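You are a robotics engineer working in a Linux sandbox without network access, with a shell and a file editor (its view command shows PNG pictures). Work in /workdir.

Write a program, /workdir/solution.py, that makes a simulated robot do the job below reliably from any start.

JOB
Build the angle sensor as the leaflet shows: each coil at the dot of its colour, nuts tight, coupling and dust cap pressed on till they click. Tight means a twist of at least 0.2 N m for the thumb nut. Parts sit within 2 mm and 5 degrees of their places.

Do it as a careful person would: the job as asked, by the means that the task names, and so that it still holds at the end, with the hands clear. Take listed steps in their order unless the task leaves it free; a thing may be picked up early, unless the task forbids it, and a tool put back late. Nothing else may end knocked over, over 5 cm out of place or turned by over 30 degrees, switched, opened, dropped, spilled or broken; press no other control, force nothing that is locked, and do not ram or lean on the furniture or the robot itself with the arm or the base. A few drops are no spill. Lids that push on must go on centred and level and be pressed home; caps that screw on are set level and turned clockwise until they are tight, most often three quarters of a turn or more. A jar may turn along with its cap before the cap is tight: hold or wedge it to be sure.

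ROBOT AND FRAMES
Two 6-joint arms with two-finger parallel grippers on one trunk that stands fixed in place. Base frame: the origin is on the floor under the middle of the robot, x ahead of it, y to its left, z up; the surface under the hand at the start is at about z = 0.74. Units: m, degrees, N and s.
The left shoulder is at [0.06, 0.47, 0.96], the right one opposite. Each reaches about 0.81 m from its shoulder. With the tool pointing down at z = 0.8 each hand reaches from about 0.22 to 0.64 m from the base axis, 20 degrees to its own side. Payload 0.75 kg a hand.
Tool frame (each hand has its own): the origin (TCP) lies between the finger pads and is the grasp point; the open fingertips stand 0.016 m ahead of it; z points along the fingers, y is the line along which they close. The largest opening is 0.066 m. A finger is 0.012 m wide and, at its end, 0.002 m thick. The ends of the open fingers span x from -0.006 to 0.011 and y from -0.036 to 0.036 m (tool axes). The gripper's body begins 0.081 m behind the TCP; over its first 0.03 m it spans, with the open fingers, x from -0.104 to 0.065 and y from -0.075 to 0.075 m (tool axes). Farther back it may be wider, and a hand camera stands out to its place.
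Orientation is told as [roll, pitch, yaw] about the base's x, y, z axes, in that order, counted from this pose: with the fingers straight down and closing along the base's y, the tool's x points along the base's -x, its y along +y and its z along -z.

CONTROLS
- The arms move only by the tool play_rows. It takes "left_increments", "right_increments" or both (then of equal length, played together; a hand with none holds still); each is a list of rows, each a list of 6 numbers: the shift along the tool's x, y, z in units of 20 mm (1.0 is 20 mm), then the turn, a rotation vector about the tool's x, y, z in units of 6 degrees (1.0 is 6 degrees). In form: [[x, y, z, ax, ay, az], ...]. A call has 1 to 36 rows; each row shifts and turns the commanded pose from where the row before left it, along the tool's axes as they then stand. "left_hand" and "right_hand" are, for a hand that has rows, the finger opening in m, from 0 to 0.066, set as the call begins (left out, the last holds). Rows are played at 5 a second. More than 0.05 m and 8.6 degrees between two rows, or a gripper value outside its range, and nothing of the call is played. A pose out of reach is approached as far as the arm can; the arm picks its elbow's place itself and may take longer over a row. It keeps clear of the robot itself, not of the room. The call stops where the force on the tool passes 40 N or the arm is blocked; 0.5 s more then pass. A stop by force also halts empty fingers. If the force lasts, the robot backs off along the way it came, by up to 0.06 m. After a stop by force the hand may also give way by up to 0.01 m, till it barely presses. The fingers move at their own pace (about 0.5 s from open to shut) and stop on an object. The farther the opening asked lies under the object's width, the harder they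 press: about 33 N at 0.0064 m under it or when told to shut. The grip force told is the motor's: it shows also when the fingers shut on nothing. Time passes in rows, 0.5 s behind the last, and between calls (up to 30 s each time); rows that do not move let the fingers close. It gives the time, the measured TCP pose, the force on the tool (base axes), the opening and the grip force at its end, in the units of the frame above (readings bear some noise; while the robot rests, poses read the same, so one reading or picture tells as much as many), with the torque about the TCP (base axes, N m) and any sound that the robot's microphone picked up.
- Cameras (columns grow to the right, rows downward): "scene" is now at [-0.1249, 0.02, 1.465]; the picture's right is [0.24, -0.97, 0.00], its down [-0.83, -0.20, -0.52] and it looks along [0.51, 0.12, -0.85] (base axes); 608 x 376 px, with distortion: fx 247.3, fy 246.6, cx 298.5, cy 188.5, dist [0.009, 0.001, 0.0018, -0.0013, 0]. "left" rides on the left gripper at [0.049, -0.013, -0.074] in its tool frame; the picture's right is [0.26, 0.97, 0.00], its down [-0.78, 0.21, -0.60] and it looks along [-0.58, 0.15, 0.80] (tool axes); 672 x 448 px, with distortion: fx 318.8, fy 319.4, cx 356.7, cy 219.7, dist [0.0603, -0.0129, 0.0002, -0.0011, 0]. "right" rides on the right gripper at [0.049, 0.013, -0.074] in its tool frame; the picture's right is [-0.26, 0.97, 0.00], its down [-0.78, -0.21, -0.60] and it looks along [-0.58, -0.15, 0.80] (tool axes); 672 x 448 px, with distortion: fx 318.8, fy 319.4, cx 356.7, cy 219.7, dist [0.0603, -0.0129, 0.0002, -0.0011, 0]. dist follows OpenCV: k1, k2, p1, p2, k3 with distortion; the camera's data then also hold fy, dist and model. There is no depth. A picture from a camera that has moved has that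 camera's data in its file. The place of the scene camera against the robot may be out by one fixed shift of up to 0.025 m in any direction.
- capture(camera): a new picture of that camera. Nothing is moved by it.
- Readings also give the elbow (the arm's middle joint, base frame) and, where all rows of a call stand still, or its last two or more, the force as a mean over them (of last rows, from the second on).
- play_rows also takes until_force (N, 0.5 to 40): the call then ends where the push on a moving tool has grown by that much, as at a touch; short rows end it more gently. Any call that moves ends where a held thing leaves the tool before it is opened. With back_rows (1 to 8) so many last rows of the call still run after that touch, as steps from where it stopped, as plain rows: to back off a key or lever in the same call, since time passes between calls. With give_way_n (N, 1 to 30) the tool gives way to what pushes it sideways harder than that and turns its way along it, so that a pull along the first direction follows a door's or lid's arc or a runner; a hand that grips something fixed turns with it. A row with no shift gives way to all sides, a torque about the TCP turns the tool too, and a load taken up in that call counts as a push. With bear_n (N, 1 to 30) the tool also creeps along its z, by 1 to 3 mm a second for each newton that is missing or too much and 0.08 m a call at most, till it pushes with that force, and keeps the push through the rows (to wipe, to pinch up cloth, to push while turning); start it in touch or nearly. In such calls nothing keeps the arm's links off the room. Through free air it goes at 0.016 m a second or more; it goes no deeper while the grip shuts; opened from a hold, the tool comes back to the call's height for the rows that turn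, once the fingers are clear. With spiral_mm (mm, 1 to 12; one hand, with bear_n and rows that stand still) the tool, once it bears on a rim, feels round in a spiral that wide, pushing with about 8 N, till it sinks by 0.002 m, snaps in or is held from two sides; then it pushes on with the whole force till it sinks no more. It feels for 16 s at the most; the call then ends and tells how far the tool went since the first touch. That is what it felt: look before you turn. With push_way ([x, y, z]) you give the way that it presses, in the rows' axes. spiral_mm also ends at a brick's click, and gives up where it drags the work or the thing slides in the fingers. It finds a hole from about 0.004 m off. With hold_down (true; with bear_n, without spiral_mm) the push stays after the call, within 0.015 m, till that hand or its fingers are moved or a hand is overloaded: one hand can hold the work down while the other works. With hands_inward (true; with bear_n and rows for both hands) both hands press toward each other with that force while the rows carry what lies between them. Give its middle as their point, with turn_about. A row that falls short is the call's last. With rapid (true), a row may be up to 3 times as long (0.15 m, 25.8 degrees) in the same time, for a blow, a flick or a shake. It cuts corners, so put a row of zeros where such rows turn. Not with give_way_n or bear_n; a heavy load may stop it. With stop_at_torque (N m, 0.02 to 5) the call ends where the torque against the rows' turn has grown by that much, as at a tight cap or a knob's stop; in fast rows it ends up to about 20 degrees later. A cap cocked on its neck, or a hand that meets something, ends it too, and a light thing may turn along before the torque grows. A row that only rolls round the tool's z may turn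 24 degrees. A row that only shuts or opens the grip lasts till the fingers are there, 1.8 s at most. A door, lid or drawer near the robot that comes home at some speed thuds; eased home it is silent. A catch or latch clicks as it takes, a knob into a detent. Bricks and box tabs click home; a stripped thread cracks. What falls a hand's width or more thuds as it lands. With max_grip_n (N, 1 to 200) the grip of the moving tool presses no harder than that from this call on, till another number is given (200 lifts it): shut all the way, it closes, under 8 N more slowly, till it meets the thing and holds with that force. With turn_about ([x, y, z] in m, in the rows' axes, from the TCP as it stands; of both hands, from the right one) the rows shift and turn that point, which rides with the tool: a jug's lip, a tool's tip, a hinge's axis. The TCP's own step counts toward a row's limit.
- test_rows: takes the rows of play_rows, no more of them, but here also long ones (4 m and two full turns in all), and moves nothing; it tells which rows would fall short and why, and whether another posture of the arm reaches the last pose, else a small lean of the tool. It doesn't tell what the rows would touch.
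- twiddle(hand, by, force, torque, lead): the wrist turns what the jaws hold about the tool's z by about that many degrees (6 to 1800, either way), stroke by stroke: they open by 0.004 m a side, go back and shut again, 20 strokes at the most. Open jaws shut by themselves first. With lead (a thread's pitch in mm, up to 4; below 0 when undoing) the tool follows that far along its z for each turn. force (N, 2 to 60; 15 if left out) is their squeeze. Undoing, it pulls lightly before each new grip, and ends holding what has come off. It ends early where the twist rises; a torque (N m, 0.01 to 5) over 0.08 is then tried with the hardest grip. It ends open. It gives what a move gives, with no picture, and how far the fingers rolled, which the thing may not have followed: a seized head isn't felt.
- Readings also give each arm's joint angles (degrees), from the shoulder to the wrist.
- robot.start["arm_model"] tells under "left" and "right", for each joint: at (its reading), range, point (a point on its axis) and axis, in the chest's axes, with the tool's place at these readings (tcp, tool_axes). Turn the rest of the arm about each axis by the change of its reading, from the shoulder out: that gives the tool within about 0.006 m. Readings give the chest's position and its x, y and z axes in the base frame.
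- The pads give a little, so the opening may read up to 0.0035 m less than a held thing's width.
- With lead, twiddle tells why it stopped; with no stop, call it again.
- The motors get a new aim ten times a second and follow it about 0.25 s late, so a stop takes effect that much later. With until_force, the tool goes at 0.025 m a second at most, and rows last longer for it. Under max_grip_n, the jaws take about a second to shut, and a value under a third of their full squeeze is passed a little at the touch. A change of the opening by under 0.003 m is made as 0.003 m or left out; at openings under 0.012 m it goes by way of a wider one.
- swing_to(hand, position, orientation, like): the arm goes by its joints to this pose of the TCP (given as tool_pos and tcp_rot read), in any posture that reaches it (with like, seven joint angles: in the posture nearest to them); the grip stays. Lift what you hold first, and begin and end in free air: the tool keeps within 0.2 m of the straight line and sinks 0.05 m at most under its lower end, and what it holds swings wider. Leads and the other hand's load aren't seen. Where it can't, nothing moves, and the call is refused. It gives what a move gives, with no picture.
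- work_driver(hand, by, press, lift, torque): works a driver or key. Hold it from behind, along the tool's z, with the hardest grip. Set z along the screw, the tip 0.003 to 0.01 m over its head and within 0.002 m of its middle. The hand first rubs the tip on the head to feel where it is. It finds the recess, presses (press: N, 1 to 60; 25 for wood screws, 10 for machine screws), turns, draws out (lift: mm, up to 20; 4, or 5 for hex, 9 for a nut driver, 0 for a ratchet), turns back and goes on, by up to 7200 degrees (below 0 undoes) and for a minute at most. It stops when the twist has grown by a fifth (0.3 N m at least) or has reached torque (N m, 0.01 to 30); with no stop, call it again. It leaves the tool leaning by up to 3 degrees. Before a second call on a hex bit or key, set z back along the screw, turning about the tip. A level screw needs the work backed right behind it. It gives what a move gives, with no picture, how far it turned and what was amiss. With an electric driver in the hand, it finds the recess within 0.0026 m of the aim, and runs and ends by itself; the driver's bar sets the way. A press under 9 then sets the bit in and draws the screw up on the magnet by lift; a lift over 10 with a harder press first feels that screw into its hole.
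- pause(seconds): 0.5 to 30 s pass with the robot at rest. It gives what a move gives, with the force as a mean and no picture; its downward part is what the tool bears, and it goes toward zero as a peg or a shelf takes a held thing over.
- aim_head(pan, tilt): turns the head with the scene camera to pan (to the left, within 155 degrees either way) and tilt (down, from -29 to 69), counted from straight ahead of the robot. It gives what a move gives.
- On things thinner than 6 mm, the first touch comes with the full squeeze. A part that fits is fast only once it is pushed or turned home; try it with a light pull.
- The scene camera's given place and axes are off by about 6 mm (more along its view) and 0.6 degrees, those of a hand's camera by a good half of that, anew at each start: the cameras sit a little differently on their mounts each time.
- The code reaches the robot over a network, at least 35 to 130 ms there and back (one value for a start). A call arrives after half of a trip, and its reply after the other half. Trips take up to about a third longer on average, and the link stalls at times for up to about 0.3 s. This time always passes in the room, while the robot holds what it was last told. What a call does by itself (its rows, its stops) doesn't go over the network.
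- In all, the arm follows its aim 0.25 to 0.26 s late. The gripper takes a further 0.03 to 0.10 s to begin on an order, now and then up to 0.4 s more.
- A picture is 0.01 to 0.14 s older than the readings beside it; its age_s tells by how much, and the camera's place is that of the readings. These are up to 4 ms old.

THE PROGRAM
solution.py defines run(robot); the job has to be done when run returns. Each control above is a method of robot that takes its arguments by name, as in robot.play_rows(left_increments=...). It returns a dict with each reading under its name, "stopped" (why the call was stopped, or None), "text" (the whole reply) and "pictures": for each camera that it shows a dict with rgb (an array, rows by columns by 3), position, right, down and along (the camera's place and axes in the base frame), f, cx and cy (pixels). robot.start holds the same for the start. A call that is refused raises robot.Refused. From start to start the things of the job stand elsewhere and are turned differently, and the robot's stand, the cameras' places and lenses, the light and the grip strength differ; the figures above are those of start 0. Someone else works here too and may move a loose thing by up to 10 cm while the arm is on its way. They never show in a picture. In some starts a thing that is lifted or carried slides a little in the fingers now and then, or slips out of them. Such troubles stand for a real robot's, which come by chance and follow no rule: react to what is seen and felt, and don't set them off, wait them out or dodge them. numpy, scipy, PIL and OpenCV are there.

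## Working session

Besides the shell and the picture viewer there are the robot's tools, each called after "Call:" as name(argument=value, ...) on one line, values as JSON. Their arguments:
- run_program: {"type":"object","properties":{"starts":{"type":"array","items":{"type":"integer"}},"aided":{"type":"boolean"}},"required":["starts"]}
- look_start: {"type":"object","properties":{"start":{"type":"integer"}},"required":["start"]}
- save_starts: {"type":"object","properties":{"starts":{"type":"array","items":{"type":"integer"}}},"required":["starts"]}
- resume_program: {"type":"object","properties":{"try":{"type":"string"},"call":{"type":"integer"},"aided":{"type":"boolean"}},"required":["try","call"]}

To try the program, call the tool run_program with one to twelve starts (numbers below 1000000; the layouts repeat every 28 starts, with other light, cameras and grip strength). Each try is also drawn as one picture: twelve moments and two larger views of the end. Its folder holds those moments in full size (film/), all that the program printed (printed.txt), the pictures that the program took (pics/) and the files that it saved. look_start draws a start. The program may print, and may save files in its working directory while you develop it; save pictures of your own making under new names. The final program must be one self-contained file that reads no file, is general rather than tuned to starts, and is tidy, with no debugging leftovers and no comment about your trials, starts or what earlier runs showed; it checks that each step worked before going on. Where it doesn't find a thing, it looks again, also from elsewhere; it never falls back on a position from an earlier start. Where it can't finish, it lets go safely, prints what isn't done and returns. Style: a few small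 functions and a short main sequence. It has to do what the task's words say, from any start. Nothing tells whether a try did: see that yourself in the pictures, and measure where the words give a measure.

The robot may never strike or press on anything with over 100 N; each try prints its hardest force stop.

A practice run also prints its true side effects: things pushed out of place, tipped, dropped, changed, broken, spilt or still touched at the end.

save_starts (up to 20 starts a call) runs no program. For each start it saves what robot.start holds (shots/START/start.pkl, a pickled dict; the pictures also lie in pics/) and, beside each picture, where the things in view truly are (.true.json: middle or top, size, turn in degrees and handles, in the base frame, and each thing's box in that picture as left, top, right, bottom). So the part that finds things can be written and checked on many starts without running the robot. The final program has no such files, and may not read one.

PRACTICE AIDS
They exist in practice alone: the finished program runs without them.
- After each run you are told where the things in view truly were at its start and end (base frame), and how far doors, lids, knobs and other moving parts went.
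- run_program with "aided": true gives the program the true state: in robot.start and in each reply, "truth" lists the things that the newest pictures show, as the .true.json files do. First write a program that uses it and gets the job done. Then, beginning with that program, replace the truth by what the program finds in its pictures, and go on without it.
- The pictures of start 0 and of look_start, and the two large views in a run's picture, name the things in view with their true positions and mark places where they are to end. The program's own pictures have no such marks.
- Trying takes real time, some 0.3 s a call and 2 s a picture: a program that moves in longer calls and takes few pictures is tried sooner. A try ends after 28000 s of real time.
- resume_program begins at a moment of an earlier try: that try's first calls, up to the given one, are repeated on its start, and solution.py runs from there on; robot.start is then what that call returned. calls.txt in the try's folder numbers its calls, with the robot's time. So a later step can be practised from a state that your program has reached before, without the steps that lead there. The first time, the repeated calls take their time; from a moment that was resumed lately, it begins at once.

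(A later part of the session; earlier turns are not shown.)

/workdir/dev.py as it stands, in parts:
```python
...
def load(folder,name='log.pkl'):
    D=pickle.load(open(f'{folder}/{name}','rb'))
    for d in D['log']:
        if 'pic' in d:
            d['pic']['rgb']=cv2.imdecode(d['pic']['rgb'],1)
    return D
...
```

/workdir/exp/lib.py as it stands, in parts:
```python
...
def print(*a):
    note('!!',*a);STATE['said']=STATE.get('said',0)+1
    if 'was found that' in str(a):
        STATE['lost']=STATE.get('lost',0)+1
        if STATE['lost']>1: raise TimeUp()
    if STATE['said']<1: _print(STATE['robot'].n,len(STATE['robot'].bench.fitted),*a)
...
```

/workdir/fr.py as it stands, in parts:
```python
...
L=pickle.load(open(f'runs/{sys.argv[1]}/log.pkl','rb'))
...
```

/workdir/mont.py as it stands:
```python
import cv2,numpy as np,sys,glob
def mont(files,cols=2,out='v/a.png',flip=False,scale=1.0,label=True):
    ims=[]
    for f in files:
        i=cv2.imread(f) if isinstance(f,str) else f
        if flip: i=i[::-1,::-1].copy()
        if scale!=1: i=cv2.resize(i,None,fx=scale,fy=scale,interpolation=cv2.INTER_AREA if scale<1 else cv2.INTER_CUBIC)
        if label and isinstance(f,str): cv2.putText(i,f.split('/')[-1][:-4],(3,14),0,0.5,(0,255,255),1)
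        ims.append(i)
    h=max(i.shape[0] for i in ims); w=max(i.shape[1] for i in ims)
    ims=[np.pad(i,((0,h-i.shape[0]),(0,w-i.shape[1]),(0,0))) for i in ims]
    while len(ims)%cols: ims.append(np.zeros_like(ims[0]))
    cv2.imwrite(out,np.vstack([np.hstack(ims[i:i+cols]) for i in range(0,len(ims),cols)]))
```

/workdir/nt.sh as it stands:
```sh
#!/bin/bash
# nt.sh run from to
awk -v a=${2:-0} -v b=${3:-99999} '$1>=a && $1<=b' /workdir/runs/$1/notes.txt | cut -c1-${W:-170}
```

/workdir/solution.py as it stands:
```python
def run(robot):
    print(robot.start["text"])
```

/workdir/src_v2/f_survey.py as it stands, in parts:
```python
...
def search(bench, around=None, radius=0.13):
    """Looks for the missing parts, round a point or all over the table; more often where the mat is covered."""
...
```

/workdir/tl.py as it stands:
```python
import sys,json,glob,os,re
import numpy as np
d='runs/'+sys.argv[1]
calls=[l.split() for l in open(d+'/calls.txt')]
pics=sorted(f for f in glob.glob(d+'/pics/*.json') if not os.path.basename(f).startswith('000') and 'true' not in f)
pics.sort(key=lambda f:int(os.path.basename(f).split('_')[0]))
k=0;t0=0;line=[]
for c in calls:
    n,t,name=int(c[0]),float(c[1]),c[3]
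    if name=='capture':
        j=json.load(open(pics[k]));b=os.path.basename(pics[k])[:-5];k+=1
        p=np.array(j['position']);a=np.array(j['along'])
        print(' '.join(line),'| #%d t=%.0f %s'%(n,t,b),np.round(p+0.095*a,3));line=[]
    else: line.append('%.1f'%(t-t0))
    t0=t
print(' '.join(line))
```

Call:
resume_program(try="078_start177", call=703)

```text
start 177: the program ran to its end; ended at 1135 s after 0 calls; force stops 1, the hardest at 80 N; side effects: none; picture: runs/082_start177/film.png
truly, at the start (base frame, m): coil middle [0.304, 0.316, 0.759], turned 101.0 degrees; coil middle [0.267, 0.437, 0.753], turned 168.0 degrees; coil middle [0.261, 0.227, 0.759], turned 70.0 degrees; coil middle [0.31, 0.193, 0.756], turned -41.0 degrees; coil middle [0.256, 0.28, 0.759], turned -5.0 degrees; coil middle [0.41, 0.394, 0.753], turned 173.0 degrees; ball bearing middle [0.531, 0.391, 0.745], turned -99.0 degrees; ball bearing middle [0.249, -0.006, 0.745], turned 76.0 degrees; magnet shaft middle [0.356, 0.229, 0.759], turned 166.0 degrees; spacer middle [0.425, 0.257, 0.759], turned 69.0 degrees; spacer middle [0.424, 0.432, 0.759], turned -111.0 degrees; spacer middle [0.314, 0.422, 0.759], turned -83.0 degrees; round circuit board middle [0.239, -0.219, 0.763], turned -163.0 degrees; end plate middle [0.44, -0.274, 0.751], turned -4.0 degrees; thumb nut middle [0.248, 0.166, 0.747], turned -124.0 degrees; thumb nut middle [0.233, 0.057, 0.747], turned -6.0 degrees
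truly, at the end (base frame, m): ball bearing middle [0.37, 0.05, 0.821], turned 150.0 degrees; magnet shaft middle [0.37, 0.05, 0.8], turned 47.0 degrees; spacer middle [0.34, -0.002, 0.779], turned -99.0 degrees; round circuit board middle [0.37, 0.05, 0.811], turned -90.0 degrees; end plate middle [0.37, 0.05, 0.81], turned -90.0 degrees; thumb nut middle [0.34, -0.002, 0.818], turned -104.0 degrees; thumb nut middle [0.43, 0.05, 0.818], turned -75.0 degrees; shaft coupling middle [0.23, -0.075, 0.748], turned -72.0 degrees; dust cap middle [0.365, -0.122, 0.747], turned 74.0 degrees; angle sensor housing middle [0.37, 0.05, 0.785], turned -90.0 degrees
clock: 1134.9
left_tool_pos: [0.2032, 0.1123, 0.7648]
left_tcp_rot: [-4.9, -10.7, 172.6]
left_ft_force: [1.0, -0.5, 2.2]
left_wrist_torque: [0.08, -0.01, -0.02]
left_width: 0.0338
left_gripper_force: 0.1
left_joint angles: [64.9, 33.0, 0.0, 103.7, 7.8, 53.4, -128.2]
left_elbow: [0.1513, 0.2769, 1.179]
left hand out of reach, approached as far as the arm can: row 3 (row 3: the arm would meet the robot's body; short by 0.005 m and 0.0 degrees)
right_tool_pos: [0.2777, -0.4556, 1.0211]
right_tcp_rot: [0.9, 0.5, 2.7]
right_ft_force: [0.8, -0.5, 0.2]
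right_wrist_torque: [0.05, 0.06, -0.03]
right_width: 0.0659
right_gripper_force: 0.1
right_joint angles: [2.9, -26.0, 0.0, 122.7, 0.9, 83.9, 0.1]
right_elbow: [-0.0179, -0.4739, 1.256]
left joints allow a turn about the tool's z of: [0.0, -10.0]
chest position: [0.0001, -0.0001, 0.9601]
chest axes: [[1.0, 0.0, 0.0], [0.0, 1.0, 0.0], [0.0, 0.0, 1.0]]
head pan, tilt: [0.0, 50.1]
stops so far: 1, the hardest at 80 N
```

Call:
resume_program(try="078_start177", call=568)

```text
start 177: the program ran to its end; ended at 888 s after 0 calls; force stops 1, the hardest at 80 N; side effects: as bearing1 is still touched; picture: runs/083_start177/film.png
truly, at the start (base frame, m): coil middle [0.304, 0.316, 0.759], turned 101.0 degrees; coil middle [0.267, 0.437, 0.753], turned 168.0 degrees; coil middle [0.261, 0.227, 0.759], turned 70.0 degrees; coil middle [0.31, 0.193, 0.756], turned -41.0 degrees; coil middle [0.256, 0.28, 0.759], turned -5.0 degrees; coil middle [0.41, 0.394, 0.753], turned 173.0 degrees; ball bearing middle [0.531, 0.391, 0.745], turned -99.0 degrees; ball bearing middle [0.249, -0.006, 0.745], turned 76.0 degrees; magnet shaft middle [0.356, 0.229, 0.759], turned 166.0 degrees; spacer middle [0.425, 0.257, 0.759], turned 69.0 degrees; spacer middle [0.424, 0.432, 0.759], turned -111.0 degrees; spacer middle [0.314, 0.422, 0.759], turned -83.0 degrees; round circuit board middle [0.239, -0.219, 0.763], turned -163.0 degrees; end plate middle [0.44, -0.274, 0.751], turned -4.0 degrees; thumb nut middle [0.248, 0.166, 0.747], turned -124.0 degrees; thumb nut middle [0.233, 0.057, 0.747], turned -6.0 degrees
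truly, at the end (base frame, m): ball bearing middle [0.371, 0.05, 0.821], turned 151.0 degrees; magnet shaft middle [0.371, 0.05, 0.801], turned 48.0 degrees; spacer middle [0.34, -0.002, 0.779], turned -99.0 degrees; round circuit board middle [0.37, 0.05, 0.811], turned -90.0 degrees; end plate middle [0.37, 0.05, 0.811], turned -90.0 degrees; thumb nut middle [0.248, 0.166, 0.747], turned -124.0 degrees; thumb nut middle [0.233, 0.057, 0.747], turned -6.0 degrees; shaft coupling middle [0.23, -0.075, 0.748], turned -72.0 degrees; dust cap middle [0.365, -0.122, 0.747], turned 74.0 degrees; angle sensor housing middle [0.37, 0.05, 0.785], turned -90.0 degrees; leaflet middle [0.671, 0.081, 0.873], turned -91.0 degrees
clock: 888.3
left_tool_pos: [0.3763, 0.0568, 0.8388]
left_tcp_rot: [-6.2, -5.0, 99.9]
left_ft_force: [-1.4, 2.8, 1.7]
left_wrist_torque: [-0.2, 0.04, -0.01]
left_width: 0.0205
left_gripper_force: 1.1
left_joint angles: [55.5, 42.2, 0.0, 68.4, -8.1, 71.5, 157.8]
left_elbow: [0.1993, 0.2679, 1.142]
right_tool_pos: [0.2777, -0.4555, 1.0211]
right_tcp_rot: [0.9, 0.5, 2.7]
right_ft_force: [0.9, -0.5, 0.2]
right_wrist_torque: [0.06, 0.06, -0.03]
right_width: 0.0659
right_gripper_force: 0.1
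right_joint angles: [2.9, -26.0, 0.0, 122.7, 0.9, 83.9, 0.1]
right_elbow: [-0.0179, -0.4739, 1.256]
left joints allow a turn about the tool's z of: [330.0, -10.0]
chest position: [0.0001, -0.0001, 0.9601]
chest axes: [[1.0, 0.0, 0.0001], [0.0, 1.0, 0.0], [-0.0001, 0.0, 1.0]]
head pan, tilt: [0.0, 50.1]
stops so far: 1, the hardest at 80 N
stopped in row 2 (left hand): the force on the tool passed its limit at 80 N (the readings are from after the stop); the commanded pose is now the measured one
```

```bash
cd /workdir && cp final_v2.py solution.py && cat fr.py; ls runs/079_start177; grep -n "def press_from_above" -A32 src/i_build.py; grep -h "press" runs/079_start177/printed.txt | head -40
```

```text
import pickle,sys,numpy as np
L=pickle.load(open(f'runs/{sys.argv[1]}/log.pkl','rb'))
for a in sys.argv[2:]:
  lo,hi=map(int,a.split('-'))
  for c in L['calls']:
    if lo<=c['n']<=hi and c['arms']:
        r=c['reply']
        for h in c['arms']: print(c['n'],h[0],c['arms'][h]['rows'],np.round(r[h+'_tool_pos'],4).tolist(),r[h+'_tcp_rot'],r[h+'_ft_force'],r[h+'_width'],(r['stopped'] or '')[:40])
  print()
calls.txt
ck135.pkl
ck155.pkl
ck182.pkl
ck202.pkl
ck227.pkl
ck253.pkl
ck275.pkl
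ck362.pkl
ck389.pkl
ck417.pkl
ck442.pkl
ck492.pkl
ck520.pkl
ck572.pkl
ck630.pkl
ck705.pkl
ck767.pkl
ck792.pkl
ck832.pkl
ck93.pkl
film
film.png
log.pkl
notes.txt
pics
printed.txt
solution.py
179:def press_from_above(fitting, point, opening):
180-    """Presses on the part with the fingertips, harder and harder, till they have sunk to this point."""
181-    bench, seat = fitting.bench, fitting.seat
182-    ways = {arm: pressing_pose(bench, arm, fitting.grip.part, point, (opening, OPEN)) for arm in bench.arms}
183-    arm = fitting.arm = min(ways, key=lambda a: ways[a][0] + (a is not fitting.arm))
184-    (_, tool, tip), over, height = ways[arm], seat.gate + 4 * MM, seat.short
185-    bench.make_way(arm)
186-    bench.travel(arm, lifted(tool, over + 0.015), opening=opening)
187-    arm.go(lifted(tool, over))
188-    arm.settle(lifted(tool, over), [tip], 0.8 * MM, 2 * MM)
189-    arm.move(lifted(tool, height), 2 * MM)
190-    for force in (4, 8, 12, 16, 20, 24, 28, 32, 35):
191-        before, height = height, (carry(arm.tool, tip) - point)[2]
192-        note("press", force, (carry(arm.tool, tip) - point) / MM, arm.heard, arm.name[0], ways[arm][0], int(np.arccos(-tool[2, 2]) / DEG))
193-        if force > 20 and before - 0.3 * MM < height < 0.5 * MM:
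194-            break
195-        end = arm.pressing(lifted(tool, height), tip, force)
196-        stuck = 20 <= force <= 28 and height > max(before - 0.5 * MM, MM) and seat.kind is BEARING
197-        rubs = [shifted(end, np.r_[polar(1.5 * MM, a), 0]) for a in range(0, 451, 90) if stuck]
198-        if arm.follow(line_between(tool_pose(arm.side, arm.goal), end, 3 * MM) + rubs + [end] * bool(rubs)):
199-            break
200-    arm.goal = arm.joints
201-    arm.move(lifted(tool, over))
202-    arm.go(backed(tool, 0.05))
203-
204-
205-def shows_seated(fitting, view):
206-    """Whether the picture shows the part in its seat; either way, its pose becomes what the picture shows."""
207-    bench, part, seat, shape = fitting.bench, fitting.grip.part, fitting.seat, fitting.seat.kind.shape
208-    base = sensor_in(bench, view, [(shape, part.pose)])
209-    others, home = [(bench.sensor, base)], base @ seat.pose
210-    lean = 5 if part.kind is SHAFT else 0.5
211-    slant = 11 if seat.finish is in_seat and not part.kind.keyed or seat.begin is click_on and fitting.clicked() else 4.25
```

```bash
cd /workdir && cat dev.py | head -120; cat mk.sh; ls runs/083_start177 runs/083_start177/*/
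```

```text
import pickle,sys,glob,time
for _f in sorted(glob.glob('/workdir/src/*.py')): exec(compile(open(_f).read(),_f,'exec'))
from mont import mont
np.set_printoptions(precision=2,suppress=True,linewidth=200)
def campose(p):
    U,_,V=np.linalg.svd(np.stack([p['right'],p['down'],p['along']],1)); return pose(p['position'],U@V)
def darkmask(v):
    d=(v.smooth.max(2)<62).astype(np.uint8); d=cv2.morphologyEx(d,cv2.MORPH_OPEN,np.ones((5,5)))
    n,lab=cv2.connectedComponents(d); m=np.isin(lab,[l for l in set(lab[330,[5,100,570,666]])|set(lab[440,[60,150,560,620]]) if l])
    v.free&=1-cv2.dilate(m.astype(np.uint8),np.ones((7,7)))
def draw(v,items,s=2,crop=None,others=()):
    im=cv2.resize(v.rgb[...,::-1],None,fx=s,fy=s,interpolation=cv2.INTER_CUBIC)
    allp=[]
    for sh,T in items:
        e=visible_edges(v,sh,T,[o for o in list(items)+list(others) if o[1] is not T])
        allp.append(e.pixels)
        for p in e.pixels: cv2.circle(im,tuple(np.rint(((p+.5)*s-.5)*16).astype(int)),14,(255,0,255),-1,cv2.LINE_AA,4)
    if crop:
        P=np.vstack(allp); c=(P.min(0)+P.max(0))/2*s if len(P) else np.array([300,200])*s
        im=cv2.getRectSubPix(im,(crop,crop) if np.isscalar(crop) else crop,tuple(map(float,np.rint(c))))
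    return im
def refine(fn,G,obs,free,spread=None,reaches=(4,3,2,1.5,1.5),gs=2.0,shared=False):
    """obs: list of [view,pose,others]; refines the geometry G[free] with each pose free (prior: spread)."""
    G=dict(G);n=len(free);prior=np.linalg.inv(spread_of(20,10) if spread is None else spread);G0=dict(G);P0=[o[1].copy() for o in obs]
    for reach in reaches:
        S=fn(G);D=[]
        for k in free:
            g=dict(G);g[k]+=1e-4;D.append(fn(g))
        rows=[]
        for o in obs:
            v,T=o[:2];e=visible_edges(v,S,T,o[2] if len(o)>2 else ())
            off,w=find_edges(v,e,reach);eye=carry(inv(T),v.camera[:3,3]);J=edge_gains(v,e,T[:3,3])
            p0=S.outline(eye)[0];Jg=[]
            for d in D:
                p1=d.outline(eye)[0]
                Jg.append((((p1-p0)[e.index]@T[:3,:3].T)*J[:,:3]).sum(1)/1e-4 if len(p1)==len(p0) else 0*off)
            rows.append((np.c_[np.array(Jg).T,J],off,w))
        x=np.zeros((len(obs),n+6))
        for it in range(3):
            H=np.eye(n)/gs**2;b=np.array([G0[k]-G[k] for k in free])/gs**2;st=[]
            for (J,off,w),xi,o,p0 in zip(rows,x,obs,P0):
                t=w/(1+((off-J@xi)/(0.45*reach))**2)**2;A=J.T@(t[:,None]*J);c=J.T@(t*off);A[n:,n:]+=prior;c[n:]-=prior@step_between(p0,o[1])
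                K=np.linalg.inv(A[n:,n:]);H+=A[:n,:n]-A[:n,n:]@K@A[n:,:n];b+=c[:n]-A[:n,n:]@K@c[n:];st.append((K,A,c))
            g=np.linalg.solve(H,b)
            x=np.array([np.r_[g,K@(c[n:]-A[n:,:n]@g)] for K,A,c in st])
        for k,d in zip(free,g): G[k]+=d
        for o,xi in zip(obs,x): o[1]=nudged(o[1],xi[n:])
    sd=np.sqrt(np.diag(np.linalg.inv(H)))
    print(', '.join('%s=%.2f'%(k,G[k])+('(%.1f)'%s if s>0.1 else '') for k,s in zip(free,sd)))
    return G
class FakeRobot:
    def __init__(s,n): s.start=pickle.load(open(f'/workdir/shots/{n}/start.pkl','rb'))
def load(folder,name='log.pkl'):
    D=pickle.load(open(f'{folder}/{name}','rb'))
    for d in D['log']:
        if 'pic' in d:
            d['pic']['rgb']=cv2.imdecode(d['pic']['rgb'],1)
    return D
def mkview(d,D=None):
    v=View(d['pic'],d['camera']);v.free=cv2.imdecode(d['free'],0) if d['free'][1]==80 and d['free'][2]==78 else np.unpackbits(d['free'])[:v.free.size].reshape(v.free.shape)
    if D is not None and d.get('read') is not None:
        a=D['arms'][d['h']];v.camera=tool_pose(SIDES[d['h']],d['read']+a['offsets'])@a['mount']
    return v
def truth(n):
    import json;seen={}
    for f in glob.glob(f'/workdir/shots/{n%28}/pics/*.true.json'):
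        for t in json.load(open(f))['things']: seen[(t['name'],tuple(t['centre']))]=t
    return list(seen.values())
def remask(v,d,D):
    a=Arm.__new__(Arm);a.width=d['w'];a.mount=D['arms'][d['h']]['mount'];v.free[:]=0;v.free[3:-3,3:-3]=1;a.mask_fingers(v);return v
def surveys(n,run='010'):
    D=load(f'runs/{run}_start{n}');return D,[remask(mkview(d,D),d,D) for d in D['log'] if d['tag']=='survey']
def crop_up(v,p,size_mm,out=260,im=None,s=1):
    """crop round point p, turned so that world up is up"""
    c=v.pixels(np.array(p));u=v.pixels(np.array(p)+[0,0,.01])-c;k=out/(size_mm*MM*319/np.linalg.norm(v.camera[:3,3]-p))
    M=cv2.getRotationMatrix2D(tuple(map(float,(c+.5)*s-.5)),np.degrees(np.arctan2(u[0],-u[1])),k/s);M[:,2]+=out/2-((c+.5)*s-.5)
    return cv2.warpAffine((255*(v.rgb[...,::-1]/255.)**.75).astype(np.uint8) if im is None else im,M,(out,out),flags=cv2.INTER_CUBIC)
def bench_of(folder):
    D=load(folder);n=int(folder.split('start')[1]);b=Bench(FakeRobot(0));b.base=D['base']
    for a in b.arms: a.offsets,a.mount=D['arms'][a.name]['offsets'],D['arms'][a.name]['mount']
    V=[remask(mkview(d,D),d,D) for d in D['log'] if d['tag']=='survey']
    d=[d for d in D['log'] if d['tag']=='scene'][0];head=mkview(d);head.camera=shifted(head.camera,(b.base[:3,3]-d['found'][0][:3,3])*('calls' not in D))
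    b.relief=np.maximum(PLATFORM_TOP,skyline(b,head.colours(CHART.points(TABLE))!=MAT,.17))
    T={(t['name'],tuple(t['centre'])):t for c in D.get('calls',[]) for t in c['reply'].get('truth',[])}
    return b,V,head,(list(T.values()) or truth(n)),D
SETS=[f'runs/010_start{n}' for n in(0,3,6,15,21,22)]+[f'runs/035_start{n}' for n in(29,30,37,42,51,54,55)]
NAME={'circuit board':'round circuit board','bearing':'ball bearing','coupling':'shaft coupling'}
def tname(k): return 'coil' if 'coil' in k.name else NAME.get(k.name,k.name)
#!/bin/bash
cd /workdir; cat src/*.py exp/lib.py $(for f in "$@"; do echo exp/$f.py; done) > solution.py; python -c "import ast;ast.parse(open('solution.py').read())"
runs/083_start177:
calls.txt
film
film.png
printed.txt
solution.py

runs/083_start177/film/:
00_452s.png
01_478s.png
02_504s.png
03_566s.png
04_597s.png
05_629s.png
06_664s.png
07_704s.png
08_742s.png
09_826s.png
10_870s.png
11_888s.png
```

```bash
cd /workdir && grep "press" runs/079_start177/notes.txt | head -30; cat > pr.py <<'E'
import pickle,sys,glob,re,numpy as np
for d in sorted(sum((glob.glob(f'runs/{r}_start*') for r in sys.argv[1:]),[])):
    try: L=pickle.load(open(d+'/log.pkl','rb'))
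    except Exception: continue
    C={c['n']:c for c in L['calls']}
    line=[]
    for l in open(d+'/notes.txt'):
        m=re.search(r'^\s*#?(\d+).*?press (\d+) \[(.*?)\]',l)
        if not m: continue
        n,f=int(m[1]),int(m[2]);h=float(m[3].replace(',',' ').split()[2])
        if f==4:
            if line: print(d[5:],' '.join(line))
            line=['#%d'%n]
        c=C.get(n)
        a=list(c['arms'])[0];F=c['reply'][a+'_ft_force']
        line.append('%.1f/%.0f%s >%d'%(h,np.linalg.norm(F),'!' if c['reply']['stopped'] else '',f))
        c=C.get(n+1)
        if c and c['reply']['stopped']: line.append(c['reply']['stopped'][:90])
    if line: print(d[5:],' '.join(line))
E
python pr.py 079 077 075 074 073 072
```

```text
122 press 4 [-0.1,0.3,5.6]  l 0.25 0
123 press 8 [-0.3,0.4,5.2]  l 0.25 0
124 press 12 [-0.2,0.2,5.1]  l 0.25 0
125 press 16 [-0.2,0.7,4.4]  l 0.25 0
126 press 20 [-0.6,1.0,1.3]  l 0.25 0
127 press 24 [-0.7,0.9,1.3]  l 0.25 0
128 press 28 [-0.6,0.9,1.3]  l 0.25 0
129 press 32 [-0.6,1.2,1.3]  l 0.25 0
130 press 35 [-0.5,1.2,1.4]  l 0.25 0
559 press 4 [-0.2,0.8,5.1]  l 0.52 0
560 press 8 [-1.6,2.0,0.8]  l 0.52 0
561 press 12 [-0.5,1.4,0.5]  l 0.52 0
562 press 16 [-0.4,1.5,0.5]  l 0.52 0
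563 press 20 [-0.3,1.3,0.6]  l 0.52 0
564 press 24 [-0.4,1.7,0.6]  l 0.52 0
565 press 28 [-0.6,1.7,0.7]  l 0.52 0
566 press 32 [-0.4,1.7,0.7]  l 0.52 0
567 press 35 [-0.5,1.8,0.7]  l 0.52 0
075_start143 #111 5.2/4 >4 4.7/9 >8 4.5/12 >12 1.0/15 >16 -0.5/18 >20 -0.6/26 >24
075_start143 #538 10.8/10 >4 10.7/11 >8 10.6/15 >12 10.3/14 >16 10.2/21 >20 10.0/21 >24 8.0/21 >28 7.3/26 >32 7.1/31 >35
075_start143 #555 9.2/7 >4 7.2/7 >8 5.7/13 >12 5.8/15 >16 5.6/20 >20 5.5/24 >24 5.2/27 >28 5.0/28 >32 4.9/34 >35
075_start143 #569 7.7/8 >4 7.5/13 >8 7.4/11 >12 7.2/15 >16 6.9/18 >20 6.8/21 >24 6.6/26 >28 -0.1/25 >32 -0.9/35 >35 stopped in row 3 (left hand): the force on the tool passed its limit at 44 N (the readings
075_start144 #116 5.3/3 >4 4.4/8 >8 3.3/12 >12 0.3/12 >16 -0.0/20 >20 -0.0/24 >24
075_start144 #493 8.2/5 >4 7.7/12 >8 7.8/12 >12 7.5/15 >16 7.0/18 >20 6.9/19 >24 6.6/23 >28 3.1/21 >32 -0.5/33 >35 stopped in row 3 (left hand): the force on the tool passed its limit at 42 N (the readings
075_start145 #116 5.3/2 >4 5.2/7 >8 4.1/10 >12 3.1/15 >16 0.7/16 >20 0.7/22 >24 0.7/26 >28 0.6/32 >32 0.6/37 >35
075_start145 #461 10.8/7 >4 10.8/13 >8 10.7/13 >12 10.7/16 >16 10.7/18 >20 10.4/16 >24 4.6/19 >28 -0.5/27 >32 -0.6/38 >35
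075_start146 #114 5.8/3 >4 4.1/6 >8 3.4/14 >12 2.2/15 >16 -0.3/17 >20 -0.6/24 >24
075_start146 #492 12.6/8 >4 12.4/10 >8 12.1/12 >12 11.8/17 >16 11.8/17 >20 11.6/21 >24 6.9/20 >28 4.7/30 >32 -1.1/26 >35 stopped in row 4 (left hand): the force on the tool passed its limit at 40 N (the readings
075_start147 #135 4.1/3 >4 3.6/10 >8 1.6/12 >12 -1.3/13 >16 -1.4/20 >20 -1.5/22 >24
075_start147 #632 3.4/4 >4 7.9/10 >8 2.8/9 >12 2.5/17 >16 2.4/21 >20 2.6/17 >24 2.5/20 >28 2.4/22 >32 2.1/32 >35
075_start148 #115 4.8/7 >4 3.8/7 >8 3.4/10 >12 0.0/13 >16 -0.2/19 >20 -0.3/22 >24
075_start148 #443 8.1/5 >4 7.9/10 >8 7.8/12 >12 7.6/18 >16 7.4/20 >20 4.5/15 >24 -0.7/24 >28 -1.1/30 >32 -1.2/36 >35
075_start149 #109 6.2/8 >4 6.2/8 >8 6.2/12 >12 6.1/15 >16 5.6/18 >20 5.4/21 >24 stopped in row 4 (left hand): the force on the tool passed its limit at 40 N (the readings
075_start151 #112 5.5/5 >4 4.3/7 >8 2.7/8 >12 2.6/16 >16 1.0/18 >20 1.0/25 >24 1.0/25 >28 1.1/30 >32 1.1/34 >35
075_start151 #448 5.9/3 >4 0.5/3 >8 0.3/15 >12 0.3/18 >16 0.3/20 >20 0.4/22 >24
075_start152 #119 5.0/5 >4 4.8/11 >8 2.0/11 >12 -0.9/13 >16 -1.2/22 >20 -1.3/26 >24
075_start152 #498 4.2/5 >4 stopped in row 4 (right hand): the force on the tool passed its limit at 50 N (the reading
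075_start154 #109 4.2/8 >4 4.0/11 >8 3.8/13 >12 0.4/13 >16 -0.2/21 >20 -0.2/28 >24
075_start154 #514 9.8/9 >4 9.7/11 >8 9.6/12 >12 9.2/14 >16 7.3/18 >20 6.3/21 >24 -0.2/22 >28 -0.7/33 >32 -0.6/34 >35
075_start155 #136 5.2/7 >4 5.1/7 >8 5.0/12 >12 4.7/15 >16 4.6/19 >20 4.5/21 >24 -0.6/21 >28 -0.8/31 >32
075_start155 #708 8.4/10 >4 8.3/8 >8 8.1/15 >12 7.1/13 >16 4.3/17 >20 -0.7/19 >24 -1.1/30 >28 -1.2/32 >32
075_start161 #120 5.6/5 >4 4.6/7 >8 3.8/11 >12 3.0/14 >16 0.5/15 >20 0.0/20 >24 0.2/24 >28
075_start161 #652 5.9/3 >4 5.3/6 >8 5.0/12 >12 4.6/15 >16 1.4/16 >20 -0.2/20 >24 -0.3/27 >28
077_start153 #106 6.2/13 >4 4.8/4 >8 2.7/9 >12 -0.1/14 >16 -0.4/20 >20 -0.4/23 >24
077_start153 #506 5.3/3 >4 -0.6/6 >8 -1.0/14 >12 -1.1/17 >16 -1.2/18 >20 -1.3/22 >24
077_start156 #132 4.2/3 >4 2.7/9 >8 1.9/12 >12 -0.5/14 >16 -0.8/22 >20 -0.8/23 >24
077_start156 #475 11.3/12 >4 11.6/11 >8 11.6/13 >12 11.5/16 >16 11.5/18 >20 11.1/21 >24 9.7/24 >28 4.7/25 >32 -0.8/27 >35
077_start157 #115 5.7/6 >4 4.9/11 >8 4.2/14 >12 2.2/13 >16 0.9/19 >20 0.9/20 >24 0.9/24 >28 0.8/28 >32 0.8/33 >35
077_start157 #454 7.5/6 >4 7.3/10 >8 7.0/13 >12 6.2/17 >16 5.8/22 >20 3.0/15 >24 -0.0/24 >28 -0.2/31 >32
077_start158 #114 5.4/10 >4 4.6/8 >8 2.2/12 >12 0.8/16 >16 0.5/20 >20 0.4/23 >24
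077_start158 #476 1.3/8 >4 0.0/10 >8 -0.1/13 >12 -0.2/18 >16 -0.3/18 >20 -0.3/24 >24
077_start159 #114 4.7/5 >4 1.4/4 >8 1.0/14 >12 0.9/16 >16 1.0/19 >20 0.9/22 >24 -2.6/19 >28 -3.1/31 >32 -3.3/37 >35
077_start159 #484 8.8/9 >4 8.5/8 >8 8.2/14 >12 4.6/13 >16 -1.5/14 >20 -2.9/22 >24 -3.2/29 >28
077_start160 #114 5.5/7 >4 4.4/11 >8 4.5/12 >12 4.2/15 >16 4.0/17 >20 3.3/18 >24 3.1/24 >28 3.1/23 >32 3.1/31 >35
077_start160 #130 6.8/12 >4 6.6/7 >8 6.3/14 >12 6.1/18 >16 6.0/21 >20 5.9/17 >24 0.3/17 >28 0.2/35 >32
077_start160 #143 4.5/11 >4 1.2/12 >8 0.0/10 >12 -0.2/17 >16 -0.2/18 >20 -0.3/24 >24
077_start160 #487 3.5/3 >4 -0.4/7 >8 -0.5/14 >12 -0.6/16 >16 -0.6/21 >20 -0.8/25 >24
077_start162 #115 5.2/9 >4 4.7/6 >8 4.0/10 >12 2.9/13 >16 0.1/16 >20 0.1/25 >24
077_start162 #479 7.3/8 >4 7.2/11 >8 7.1/12 >12 6.8/15 >16 4.8/16 >20 -0.1/20 >24 -0.5/26 >28 -0.5/31 >32
077_start163 #122 5.1/10 >4 3.6/6 >8 3.3/15 >12 -1.2/16 >16 -1.2/23 >20 -1.2/26 >24
077_start163 #590 7.1/4 >4 6.8/8 >8 6.5/15 >12 6.4/16 >16 5.8/20 >20 5.8/23 >24 -1.1/23 >28 -1.6/34 >32 -1.6/39 >35
077_start164 #118 5.7/2 >4 4.8/7 >8 3.1/9 >12 1.2/13 >16 0.1/18 >20 -0.0/21 >24
077_start164 #454 8.4/6 >4 8.5/8 >8 8.5/10 >12 8.3/15 >16 8.2/17 >20 8.0/17 >24 0.8/21 >28 -0.2/33 >32 -0.3/37 >35
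077_start165 #153 4.9/10 >4 4.6/6 >8 4.3/10 >12 4.2/16 >16 3.9/19 >20 4.1/15 >24 4.0/15 >28 0.1/22 >32 -0.3/36 >35
077_start165 #509 4.0/4 >4 0.1/9 >8 -0.1/13 >12 -0.3/19 >16 -0.3/21 >20 -0.4/23 >24
077_start166 #116 4.5/4 >4 4.3/11 >8 4.3/12 >12 4.1/15 >16 4.0/18 >20 3.8/20 >24 3.6/25 >28 1.9/26 >32 1.9/34 >35
077_start166 #132 4.8/4 >4 4.4/7 >8 3.1/10 >12 -0.1/13 >16 -0.1/21 >20 -0.1/24 >24
077_start166 #146 5.3/3 >4 0.3/4 >8 0.1/14 >12 -0.0/19 >16 -0.1/21 >20 -0.1/25 >24
077_start166 #510 5.6/3 >4 -0.6/3 >8 -0.9/13 >12 -0.8/17 >16 -0.8/22 >20 -0.8/23 >24
077_start167 #122 4.5/6 >4 4.3/7 >8 3.8/10 >12 3.2/14 >16 3.1/18 >20 2.6/21 >24 1.9/24 >28 1.6/27 >32 1.6/29 >35
077_start167 #143 4.4/11 >4 4.2/8 >8 3.9/13 >12 4.1/18 >16 4.2/21 >20 -0.8/20 >24 -0.9/32 >28
077_start167 #154 3.2/12 >4 -0.3/13 >8 -0.7/12 >12 -0.9/19 >16 -0.9/21 >20 -0.9/24 >24
077_start167 #510 6.2/4 >4 5.7/8 >8 5.6/15 >12 5.4/16 >16 2.7/17 >20 -1.0/19 >24 -1.2/26 >28
079_start170 #123 3.8/3 >4 2.2/9 >8 2.1/12 >12 2.0/17 >16 2.0/18 >20 2.0/22 >24 2.0/23 >28 -0.6/25 >32 -0.5/33 >35
079_start170 #475 8.5/4 >4 8.3/11 >8 7.7/12 >12 7.6/15 >16 7.3/20 >20 3.8/11 >24 -1.4/25 >28 -1.7/31 >32
079_start177 #122 5.6/5 >4 5.2/8 >8 5.1/10 >12 4.4/16 >16 1.3/16 >20 1.3/25 >24 1.3/27 >28 1.3/29 >32 1.4/34 >35
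079_start177 #559 5.1/3 >4 0.8/4 >8 0.5/15 >12 0.5/18 >16 0.6/20 >20 0.6/22 >24 0.7/26 >28 0.7/29 >32 0.7/31 >35
```

```bash
cd /workdir && python fr.py 075_start152 484-503; ./nt.sh 075_start152 480 505; python fr.py 075_start149 108-118; cat > st.py <<'E'
import pickle,sys,glob,re,numpy as np
for d in sorted(glob.glob('runs/0[5-7]*_start*')):
    try: L=pickle.load(open(d+'/log.pkl','rb'))
    except Exception: continue
    notes=[l for l in open(d+'/notes.txt')] if glob.glob(d+'/notes.txt') else []
    for c in L.get('calls',[]):
        s=c['reply'].get('stopped') or ''
        m=re.search(r'limit at (\d+) N',s)
        if m and int(m[1])>44:
            pre=[l.strip()[:70] for l in notes if l.split() and l.split()[0].isdigit() and int(l.split()[0])<c['n']][-1:]
            print(d[5:],c['n'],m[1],s[:18],pre)
E
timeout 500 python st.py
```

```text
484 r 13 [0.4688, 0.0535, 0.8559] [-1.2, -26.7, 57.0] [7.2, 10.5, 3.0] 0.0302 
485 r 13 [0.4691, 0.0531, 0.8557] [-1.4, -26.7, 56.9] [8.3, 10.9, 6.0] 0.0302 
486 r 13 [0.4683, 0.0524, 0.855] [-1.2, -26.8, 57.1] [7.4, 10.2, 9.5] 0.0302 
487 r 13 [0.4688, 0.0532, 0.8547] [-1.4, -26.9, 56.9] [7.2, 9.6, 8.9] 0.0299 
488 r 13 [0.468, 0.0527, 0.8539] [-1.4, -26.5, 57.2] [6.8, 10.5, 11.4] 0.0302 
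489 r 14 [0.4682, 0.0528, 0.8533] [-1.4, -26.6, 57.0] [7.1, 9.0, 12.2] 0.0302 
490 r 14 [0.4681, 0.0528, 0.8499] [-1.1, -26.1, 57.0] [4.8, 8.5, 14.5] 0.0299 
491 r 2 [0.4687, 0.054, 0.8547] [-1.1, -26.2, 57.0] [-7.8, -9.9, 0.2] 0.0299 
492 r 1 [0.4691, 0.0546, 0.8552] [-1.1, -26.5, 57.0] [-1.9, -1.8, -0.1] 0.04 
493 r 5 [0.4619, 0.0454, 0.9007] [-1.0, -26.2, 56.9] [9.5, 12.8, 0.8] 0.04 
494 r 1 [0.461, 0.0443, 0.9] [-0.9, -25.7, 56.8] [5.5, 7.0, -1.6] 0.066 
496 r 2 [0.4667, 0.0546, 0.8785] [-1.5, -27.2, 63.4] [-10.1, -11.7, -0.7] 0.0203 
497 r 2 [0.4685, 0.0546, 0.8637] [-1.3, -27.3, 63.7] [-1.8, -1.1, 2.8] 0.0203 
498 r 6 [0.4686, 0.0538, 0.8532] [-1.4, -27.3, 63.7] [2.3, 2.3, 3.5] 0.0203 
499 r 4 [0.4674, 0.0532, 0.849] [-1.4, -26.7, 63.9] [4.9, 5.5, 0.5] 0.0203 stopped in row 4 (right hand): the force
500 r 2 [0.47, 0.0573, 0.8816] [-1.8, -29.2, 64.0] [0.4, -0.2, -3.9] 0.0203 
501 r 4 [0.4631, 0.0483, 0.9171] [-1.8, -29.3, 64.2] [10.2, 12.3, 0.1] 0.0203 
502 r 1 [0.4625, 0.0477, 0.9166] [-1.7, -29.1, 64.2] [7.2, 9.8, -1.2] 0.0658 

480  peck 0 [-1.6,-2.0] -0.0 dz -8.4
482 held 0.6 165 [0.1,0.1,-0.2,0.0,-0.4,-0.0]
482 sensor 0.54 275 [0.4,-0.4,-0.1,-0.1,-0.0,0.1]
482   true-mine [-0.4,-0.6,0.1] tilt 1 0.4
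483 shoulder 5 [1.6,-0.4,14.1]
484 shoulder 8 [1.3,-0.2,14.0]
485 shoulder 12 [1.7,-0.6,13.8]
486 shoulder 16 [0.8,-1.2,13.1]
487 shoulder 16 [1.4,-0.4,12.8]
488 shoulder 20 [0.5,-1.1,12.1]
489 shoulder 20 [0.8,-1.0,11.5]
490 shoulder 24 [0.4,-1.1,8.1]
495 sensor 0.65 256 [0.3,-0.5,-0.1,-0.1,-0.0,0.1]
495 SEATED? 0.58 173 [-0.1,0.3,-0.0,-0.0,0.1,0.0] free 0.61 171 [0.0,0.7,-0.4,1.7,0.4,-0.0] true [-0.3,0.4,0.1] 0
495 travel 1 1 -3.0
498 press 4 [0.4,-0.6,4.2]  r 1.34 25
499 STOP stopped in row 4 (right hand): the force on the tool passed its limit at 50 N (the readings are from after the
503 sensor 0.6 192 [0.1,0.7,-0.2,-0.1,-0.0,-0.0]
503 SEATED? 0.6 143 [-0.3,-0.5,-0.2,0.1,-0.2,-0.0] free 0.65 138 [0.4,0.3,-1.2,2.5,-2.4,-0.0] true [-1.1,-0.8,0.2] 0
503 ===== 14 thumb nut t 768 cpu 65 rss [347,255]
503 route thumb nut 1 left 0.71 20.0 0.12 0.5939834
503 travel 1 1 -3.0
504 travel 1 1 -3.62
108 l 2 [0.3711, 0.0517, 0.7928] [-5.3, -5.0, 90.6] [-1.9, 0.8, 2.5] 0.0204 
109 l 3 [0.3712, 0.0517, 0.7886] [-5.2, -5.1, 90.5] [-4.0, 4.2, 5.8] 0.02 
110 l 2 [0.3714, 0.0515, 0.7886] [-5.2, -5.1, 90.5] [-2.8, 2.1, 7.4] 0.02 
111 l 2 [0.3714, 0.0516, 0.7886] [-5.2, -5.1, 90.5] [-2.7, 2.4, 11.3] 0.02 
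112 l 2 [0.3715, 0.0516, 0.7885] [-5.3, -5.1, 90.4] [0.9, -2.2, 14.4] 0.02 
113 l 3 [0.3707, 0.0513, 0.788] [-5.3, -5.1, 90.2] [-2.1, 1.6, 17.9] 0.02 
114 l 3 [0.3706, 0.0513, 0.7879] [-5.4, -5.1, 90.1] [-2.2, 2.3, 20.7] 0.02 
115 l 10 [0.3697, 0.0526, 0.7828] [-4.9, -5.4, 90.2] [0.9, -1.4, 0.0] 0.02 stopped in row 4 (left hand): the force 
116 l 1 [0.3722, 0.0493, 0.8035] [-5.8, -4.4, 90.3] [-0.2, 0.7, -3.4] 0.0204 
117 l 4 [0.3742, 0.0491, 0.8464] [-6.6, -3.7, 91.0] [3.6, -3.4, -2.7] 0.0204 
118 l 1 [0.3744, 0.0494, 0.8472] [-6.7, -3.8, 91.1] [1.9, -3.4, -2.6] 0.066 

053_start35 108 49 stopped in row 4 ( ['101 loose 0.68 0 [0.7,0.0,-1.3,-0.2,0.3,0.0]']
058_start100 132 46 stopped in row 3 ( ['131 press 35 [0.1,-0.4,1.3]  l 0.7 20']
061_start100 167 45 stopped in row 3 ( ['166 press 35 [-0.8,1.8,1.8]  l 0.68 20']
075_start152 499 50 stopped in row 4 ( ['498 press 4 [0.4,-0.6,4.2]  r 1.34 25']
```

```bash
cd /workdir && cat final_v2.py > solution.py && cat >> solution.py <<'E'


def run(robot):
    def show(tag, r):
        print(tag, r["left_tool_pos"], r["left_tcp_rot"], r["left_ft_force"], r["left_width"], r.get("stopped"), r.get("heard"),
              [(t["name"], t["centre"]) for t in r.get("truth", []) if t["name"] in ("ball bearing", "magnet shaft", "end plate")])
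    show("start", robot.start)
    for k in range(2):
        show("push", robot.play_rows(left_increments=[[0, 0, 0.1, 0, 0, 0]] * 2))
    r = robot.capture(camera="left")
    print([(t["name"], t["centre"]) for t in r.get("truth", [])])
E
```

```text
(no output)
```

Call:
resume_program(try="078_start177", call=567, aided=true)

```text
start 177: the program ran to its end; ended at 889 s after 3 calls; force stops 1, the hardest at 80 N; side effects: as bearing1 is still touched; picture: runs/084_start177/film.png
truly, at the start (base frame, m): coil middle [0.304, 0.316, 0.759], turned 101.0 degrees; coil middle [0.267, 0.437, 0.753], turned 168.0 degrees; coil middle [0.261, 0.227, 0.759], turned 70.0 degrees; coil middle [0.31, 0.193, 0.756], turned -41.0 degrees; coil middle [0.256, 0.28, 0.759], turned -5.0 degrees; coil middle [0.41, 0.394, 0.753], turned 173.0 degrees; ball bearing middle [0.531, 0.391, 0.745], turned -99.0 degrees; ball bearing middle [0.249, -0.006, 0.745], turned 76.0 degrees; magnet shaft middle [0.356, 0.229, 0.759], turned 166.0 degrees; spacer middle [0.425, 0.257, 0.759], turned 69.0 degrees; spacer middle [0.424, 0.432, 0.759], turned -111.0 degrees; spacer middle [0.314, 0.422, 0.759], turned -83.0 degrees; round circuit board middle [0.239, -0.219, 0.763], turned -163.0 degrees; end plate middle [0.44, -0.274, 0.751], turned -4.0 degrees; thumb nut middle [0.248, 0.166, 0.747], turned -124.0 degrees; thumb nut middle [0.233, 0.057, 0.747], turned -6.0 degrees
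truly, at the end (base frame, m): ball bearing middle [0.371, 0.05, 0.821], turned 151.0 degrees; magnet shaft middle [0.371, 0.05, 0.801], turned 48.0 degrees; spacer middle [0.34, -0.002, 0.779], turned -99.0 degrees; round circuit board middle [0.37, 0.049, 0.811], turned -90.0 degrees; end plate middle [0.37, 0.049, 0.811], turned -90.0 degrees; thumb nut middle [0.248, 0.166, 0.747], turned -124.0 degrees; thumb nut middle [0.233, 0.057, 0.747], turned -6.0 degrees; shaft coupling middle [0.23, -0.075, 0.748], turned -72.0 degrees; dust cap middle [0.365, -0.122, 0.747], turned 74.0 degrees; angle sensor housing middle [0.37, 0.05, 0.785], turned -90.0 degrees; leaflet middle [0.671, 0.081, 0.873], turned -91.0 degrees
start [0.3729, 0.0533, 0.839] [-6.1, -4.8, 99.3] [0.7, -0.4, 30.6] 0.0202 None None [('ball bearing', [0.37, 0.05, 0.765]), ('ball bearing', [0.37, 0.05, 0.821]), ('magnet shaft', [0.37, 0.05, 0.8]), ('end plate', [0.37, 0.049, 0.811])]
push [0.3764, 0.0565, 0.8388] [-6.1, -4.9, 99.8] [-1.1, 0.3, 2.6] 0.0205 stopped in row 2 (left hand): the force on the tool passed its limit at 80 N (the readings are from after the stop); the commanded pose is now the measured one None [('ball bearing', [0.37, 0.05, 0.765]), ('ball bearing', [0.371, 0.05, 0.821]), ('magnet shaft', [0.371, 0.05, 0.801]), ('end plate', [0.37, 0.05, 0.811])]
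push [0.3764, 0.0565, 0.8388] [-6.1, -4.9, 99.8] [-0.2, -0.1, 4.2] 0.0205 None None [('ball bearing', [0.37, 0.05, 0.765]), ('ball bearing', [0.371, 0.05, 0.821]), ('magnet shaft', [0.371, 0.05, 0.801]), ('end plate', [0.37, 0.049, 0.811])]
[('coil', [0.37, 0.01, 0.773]), ('coil', [0.335, 0.07, 0.773]), ('coil', [0.335, 0.03, 0.773]), ('coil', [0.37, 0.089, 0.773]), ('coil', [0.404, 0.03, 0.773]), ('coil', [0.404, 0.07, 0.773]), ('ball bearing', [0.37, 0.05, 0.765]), ('ball bearing', [0.371, 0.05, 0.821]), ('magnet shaft', [0.371, 0.05, 0.801]), ('spacer', [0.34, 0.101, 0.779]), ('spacer', [0.34, -0.002, 0.779]), ('round circuit board', [0.37, 0.049, 0.811]), ('end plate', [0.37, 0.049, 0.811]), ('thumb nut', [0.248, 0.166, 0.747]), ('thumb nut', [0.233, 0.057, 0.747]), ('shaft coupling', [0.23, -0.075, 0.748])]
```

```bash
cd /workdir && cp final_v2.py solution.py && python tl.py 078_start170 | cut -c1-150 | sed -n 1,110p
```

```text
1.3 2.3 1.2 | #4 t=5 004_scene [-0.049 -0.     1.406]
4.3 | #6 t=9 006_left [0.439 0.064 0.936]
7.5 | #8 t=17 009_left [0.448 0.032 0.94 ]
2.9 | #10 t=20 011_left [0.385 0.068 0.918]
3.5 | #12 t=23 014_left [0.463 0.102 0.931]
8.6 1.4 | #15 t=34 018_left [0.46  0.136 0.917]
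2.4 | #17 t=36 020_left [0.445 0.071 0.932]
2.5 | #19 t=39 023_left [0.398 0.102 0.913]
3.0 | #21 t=42 025_left [0.505 0.087 0.931]
3.2 | #23 t=45 028_left [0.394 0.009 0.918]
5.1 4.2 | #26 t=54 032_right [0.425 0.004 0.926]
8.5 | #28 t=63 035_right [0.391 0.028 0.917]
3.7 | #30 t=67 037_right [ 0.44  -0.042  0.912]
3.4 | #32 t=70 040_right [0.383 0.068 0.913]
3.3 | #34 t=74 042_right [0.475 0.006 0.938]
8.6 2.0 | #37 t=84 046_right [0.445 0.001 0.935]
2.4 | #39 t=87 048_right [0.384 0.051 0.917]
4.0 | #41 t=91 051_right [ 0.53  -0.037  0.916]
3.2 | #43 t=94 053_right [ 0.406 -0.004  0.924]
5.0 2.1 | #46 t=101 057_left [0.281 0.559 0.993]
2.9 | #48 t=104 059_left [0.598 0.493 0.948]
1.7 | #50 t=106 062_left [0.532 0.408 0.947]
2.5 | #52 t=109 064_left [0.29  0.4   0.994]
1.6 | #54 t=110 066_left [0.343 0.383 0.944]
1.9 | #56 t=112 069_left [0.517 0.324 0.944]
1.5 | #58 t=114 071_left [0.538 0.217 0.947]
1.4 | #60 t=115 073_left [0.432 0.279 0.947]
1.9 | #62 t=117 075_left [0.251 0.325 0.945]
2.3 | #64 t=120 078_left [0.436 0.176 0.944]
1.8 | #66 t=122 080_left [0.536 0.101 0.945]
2.7 | #68 t=124 082_left [0.262 0.246 0.945]
3.5 1.7 | #71 t=130 086_right [ 0.297 -0.482  0.944]
1.4 | #73 t=131 088_right [ 0.417 -0.488  0.944]
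1.5 | #75 t=133 090_right [ 0.538 -0.501  0.945]
2.1 | #77 t=135 093_right [ 0.643 -0.306  0.954]
2.5 | #79 t=137 095_right [ 0.384 -0.315  0.947]
2.8 | #81 t=140 097_right [ 0.489 -0.258  0.946]
2.3 | #83 t=143 100_right [ 0.252 -0.324  0.942]
3.0 | #85 t=146 102_right [ 0.547 -0.118  0.951]
2.7 | #87 t=149 104_right [ 0.267 -0.256  0.995]
3.0 | #89 t=152 107_right [ 0.389 -0.123  0.945]
2.6 | #91 t=154 109_right [ 0.332 -0.072  0.947]
2.0 | #93 t=156 111_right [ 0.23  -0.086  0.948]
18.3 4.7 | #96 t=180 115_left [0.602 0.074 0.807]
1.4 0.8 0.8 1.4 0.9 0.8 0.8 1.6 1.6 | #106 t=190 126_left [0.61  0.065 0.806]
2.2 2.7 | #109 t=195 130_left [0.473 0.05  0.795]
1.4 0.8 2.0 3.3 1.0 0.8 1.6 1.9 | #118 t=208 140_left [0.465 0.06  0.834]
2.5 1.0 0.8 0.8 0.8 1.2 1.2 1.2 1.2 1.3 2.6 2.6 1.4 1.1 1.4 1.3 | #135 t=230 159_left [0.478 0.048 0.835]
5.4 | #137 t=236 161_left [0.318 0.317 0.828]
1.8 1.6 0.8 0.8 1.4 1.6 | #144 t=244 169_left [0.322 0.322 0.827]
3.4 2.0 | #147 t=249 172_left [0.513 0.035 0.823]
1.5 0.8 3.3 2.1 2.0 | #153 t=259 179_left [0.513 0.035 0.79 ]
1.1 1.0 1.6 1.0 | #158 t=264 184_left [0.505 0.035 0.841]
3.7 | #160 t=268 186_left [0.377 0.251 0.828]
1.6 0.8 1.5 1.4 1.6 | #166 t=274 193_left [0.385 0.255 0.826]
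2.8 2.0 | #169 t=279 196_left [0.481 0.016 0.822]
1.4 0.8 3.4 2.0 2.0 | #175 t=289 203_left [0.479 0.018 0.789]
1.1 1.4 1.6 1.0 | #180 t=294 208_left [0.469 0.017 0.839]
6.3 | #182 t=301 211_left [0.341 0.248 0.829]
1.5 1.4 1.4 1.6 | #187 t=307 216_left [0.338 0.254 0.824]
2.9 1.2 1.6 4.4 | #192 t=317 222_left [0.353 0.33  0.948]
2.1 | #194 t=319 224_left [0.322 0.279 0.995]
1.4 | #196 t=321 226_left [0.246 0.28  0.945]
1.8 | #198 t=322 228_left [0.286 0.239 0.944]
10.3 | #200 t=333 230_left [0.496 0.4   0.82 ]
1.7 1.6 1.4 1.6 | #205 t=339 236_left [0.5   0.392 0.817]
3.0 2.1 | #208 t=344 239_left [0.516 0.07  0.819]
1.2 0.8 0.9 3.3 2.0 2.0 | #215 t=355 247_left [0.515 0.067 0.786]
1.1 1.0 1.6 1.0 | #220 t=360 252_left [0.513 0.069 0.84 ]
4.9 | #222 t=364 254_left [0.321 0.521 0.946]
1.5 | #224 t=366 256_left [0.324 0.478 0.995]
2.7 | #226 t=369 258_left [0.629 0.485 0.996]
2.2 | #228 t=371 260_left [0.499 0.406 0.947]
2.1 | #230 t=373 263_left [0.482 0.327 0.944]
2.4 | #232 t=376 265_left [0.555 0.194 0.998]
2.6 | #234 t=378 267_left [0.364 0.232 0.946]
1.5 | #236 t=380 269_left [0.454 0.157 0.945]
2.1 | #238 t=382 271_left [0.276 0.225 0.946]
2.3 | #240 t=384 273_left [ 0.243 -0.001  0.943]
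4.3 3.3 | #243 t=392 276_right [ 0.662 -0.425  0.953]
2.7 | #245 t=395 279_right [ 0.526 -0.361  0.947]
2.1 | #247 t=397 281_right [ 0.499 -0.276  0.944]
1.7 | #249 t=399 283_right [ 0.36  -0.273  0.945]
1.7 | #251 t=401 285_right [ 0.258 -0.339  0.997]
3.0 | #253 t=404 287_right [ 0.557 -0.133  0.955]
1.6 | #255 t=405 289_right [ 0.562 -0.14   1.005]
2.5 | #257 t=408 291_right [ 0.404 -0.136  0.945]
2.6 | #259 t=411 293_right [ 0.321 -0.223  0.946]
1.6 | #261 t=412 295_right [ 0.344 -0.085  0.947]
11.1 1.2 | #264 t=425 299_left [0.282 0.524 0.944]
2.4 | #266 t=427 301_left [0.526 0.421 0.943]
2.2 | #268 t=430 303_left [0.65  0.415 0.996]
2.2 | #270 t=432 305_left [0.408 0.44  0.945]
2.1 | #272 t=434 307_left [0.396 0.377 0.994]
1.6 | #274 t=436 309_left [0.346 0.27  0.948]
1.8 | #276 t=438 311_left [0.491 0.162 0.944]
1.3 | #278 t=439 313_left [0.543 0.124 0.996]
2.1 | #280 t=441 315_left [0.393 0.139 0.945]
2.0 | #282 t=444 317_left [0.224 0.23  0.944]
2.6 1.2 | #285 t=447 321_right [ 0.305 -0.455  0.946]
2.3 | #287 t=450 323_right [ 0.534 -0.366  0.947]
2.2 | #289 t=452 325_right [ 0.654 -0.337  0.951]
1.8 | #291 t=454 327_right [ 0.507 -0.281  0.947]
1.6 | #293 t=456 329_right [ 0.369 -0.274  0.945]
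3.1 | #295 t=459 331_right [ 0.413 -0.137  0.944]
2.6 | #297 t=462 333_right [ 0.33  -0.224  0.946]
2.3 | #299 t=464 335_right [ 0.507 -0.06   1.001]
1.9 | #301 t=466 337_right [ 0.358 -0.085  0.949]
12.2 1.6 | #304 t=480 341_left [0.301 0.534 0.945]
2.3 | #306 t=482 343_left [0.549 0.51  0.945]
```

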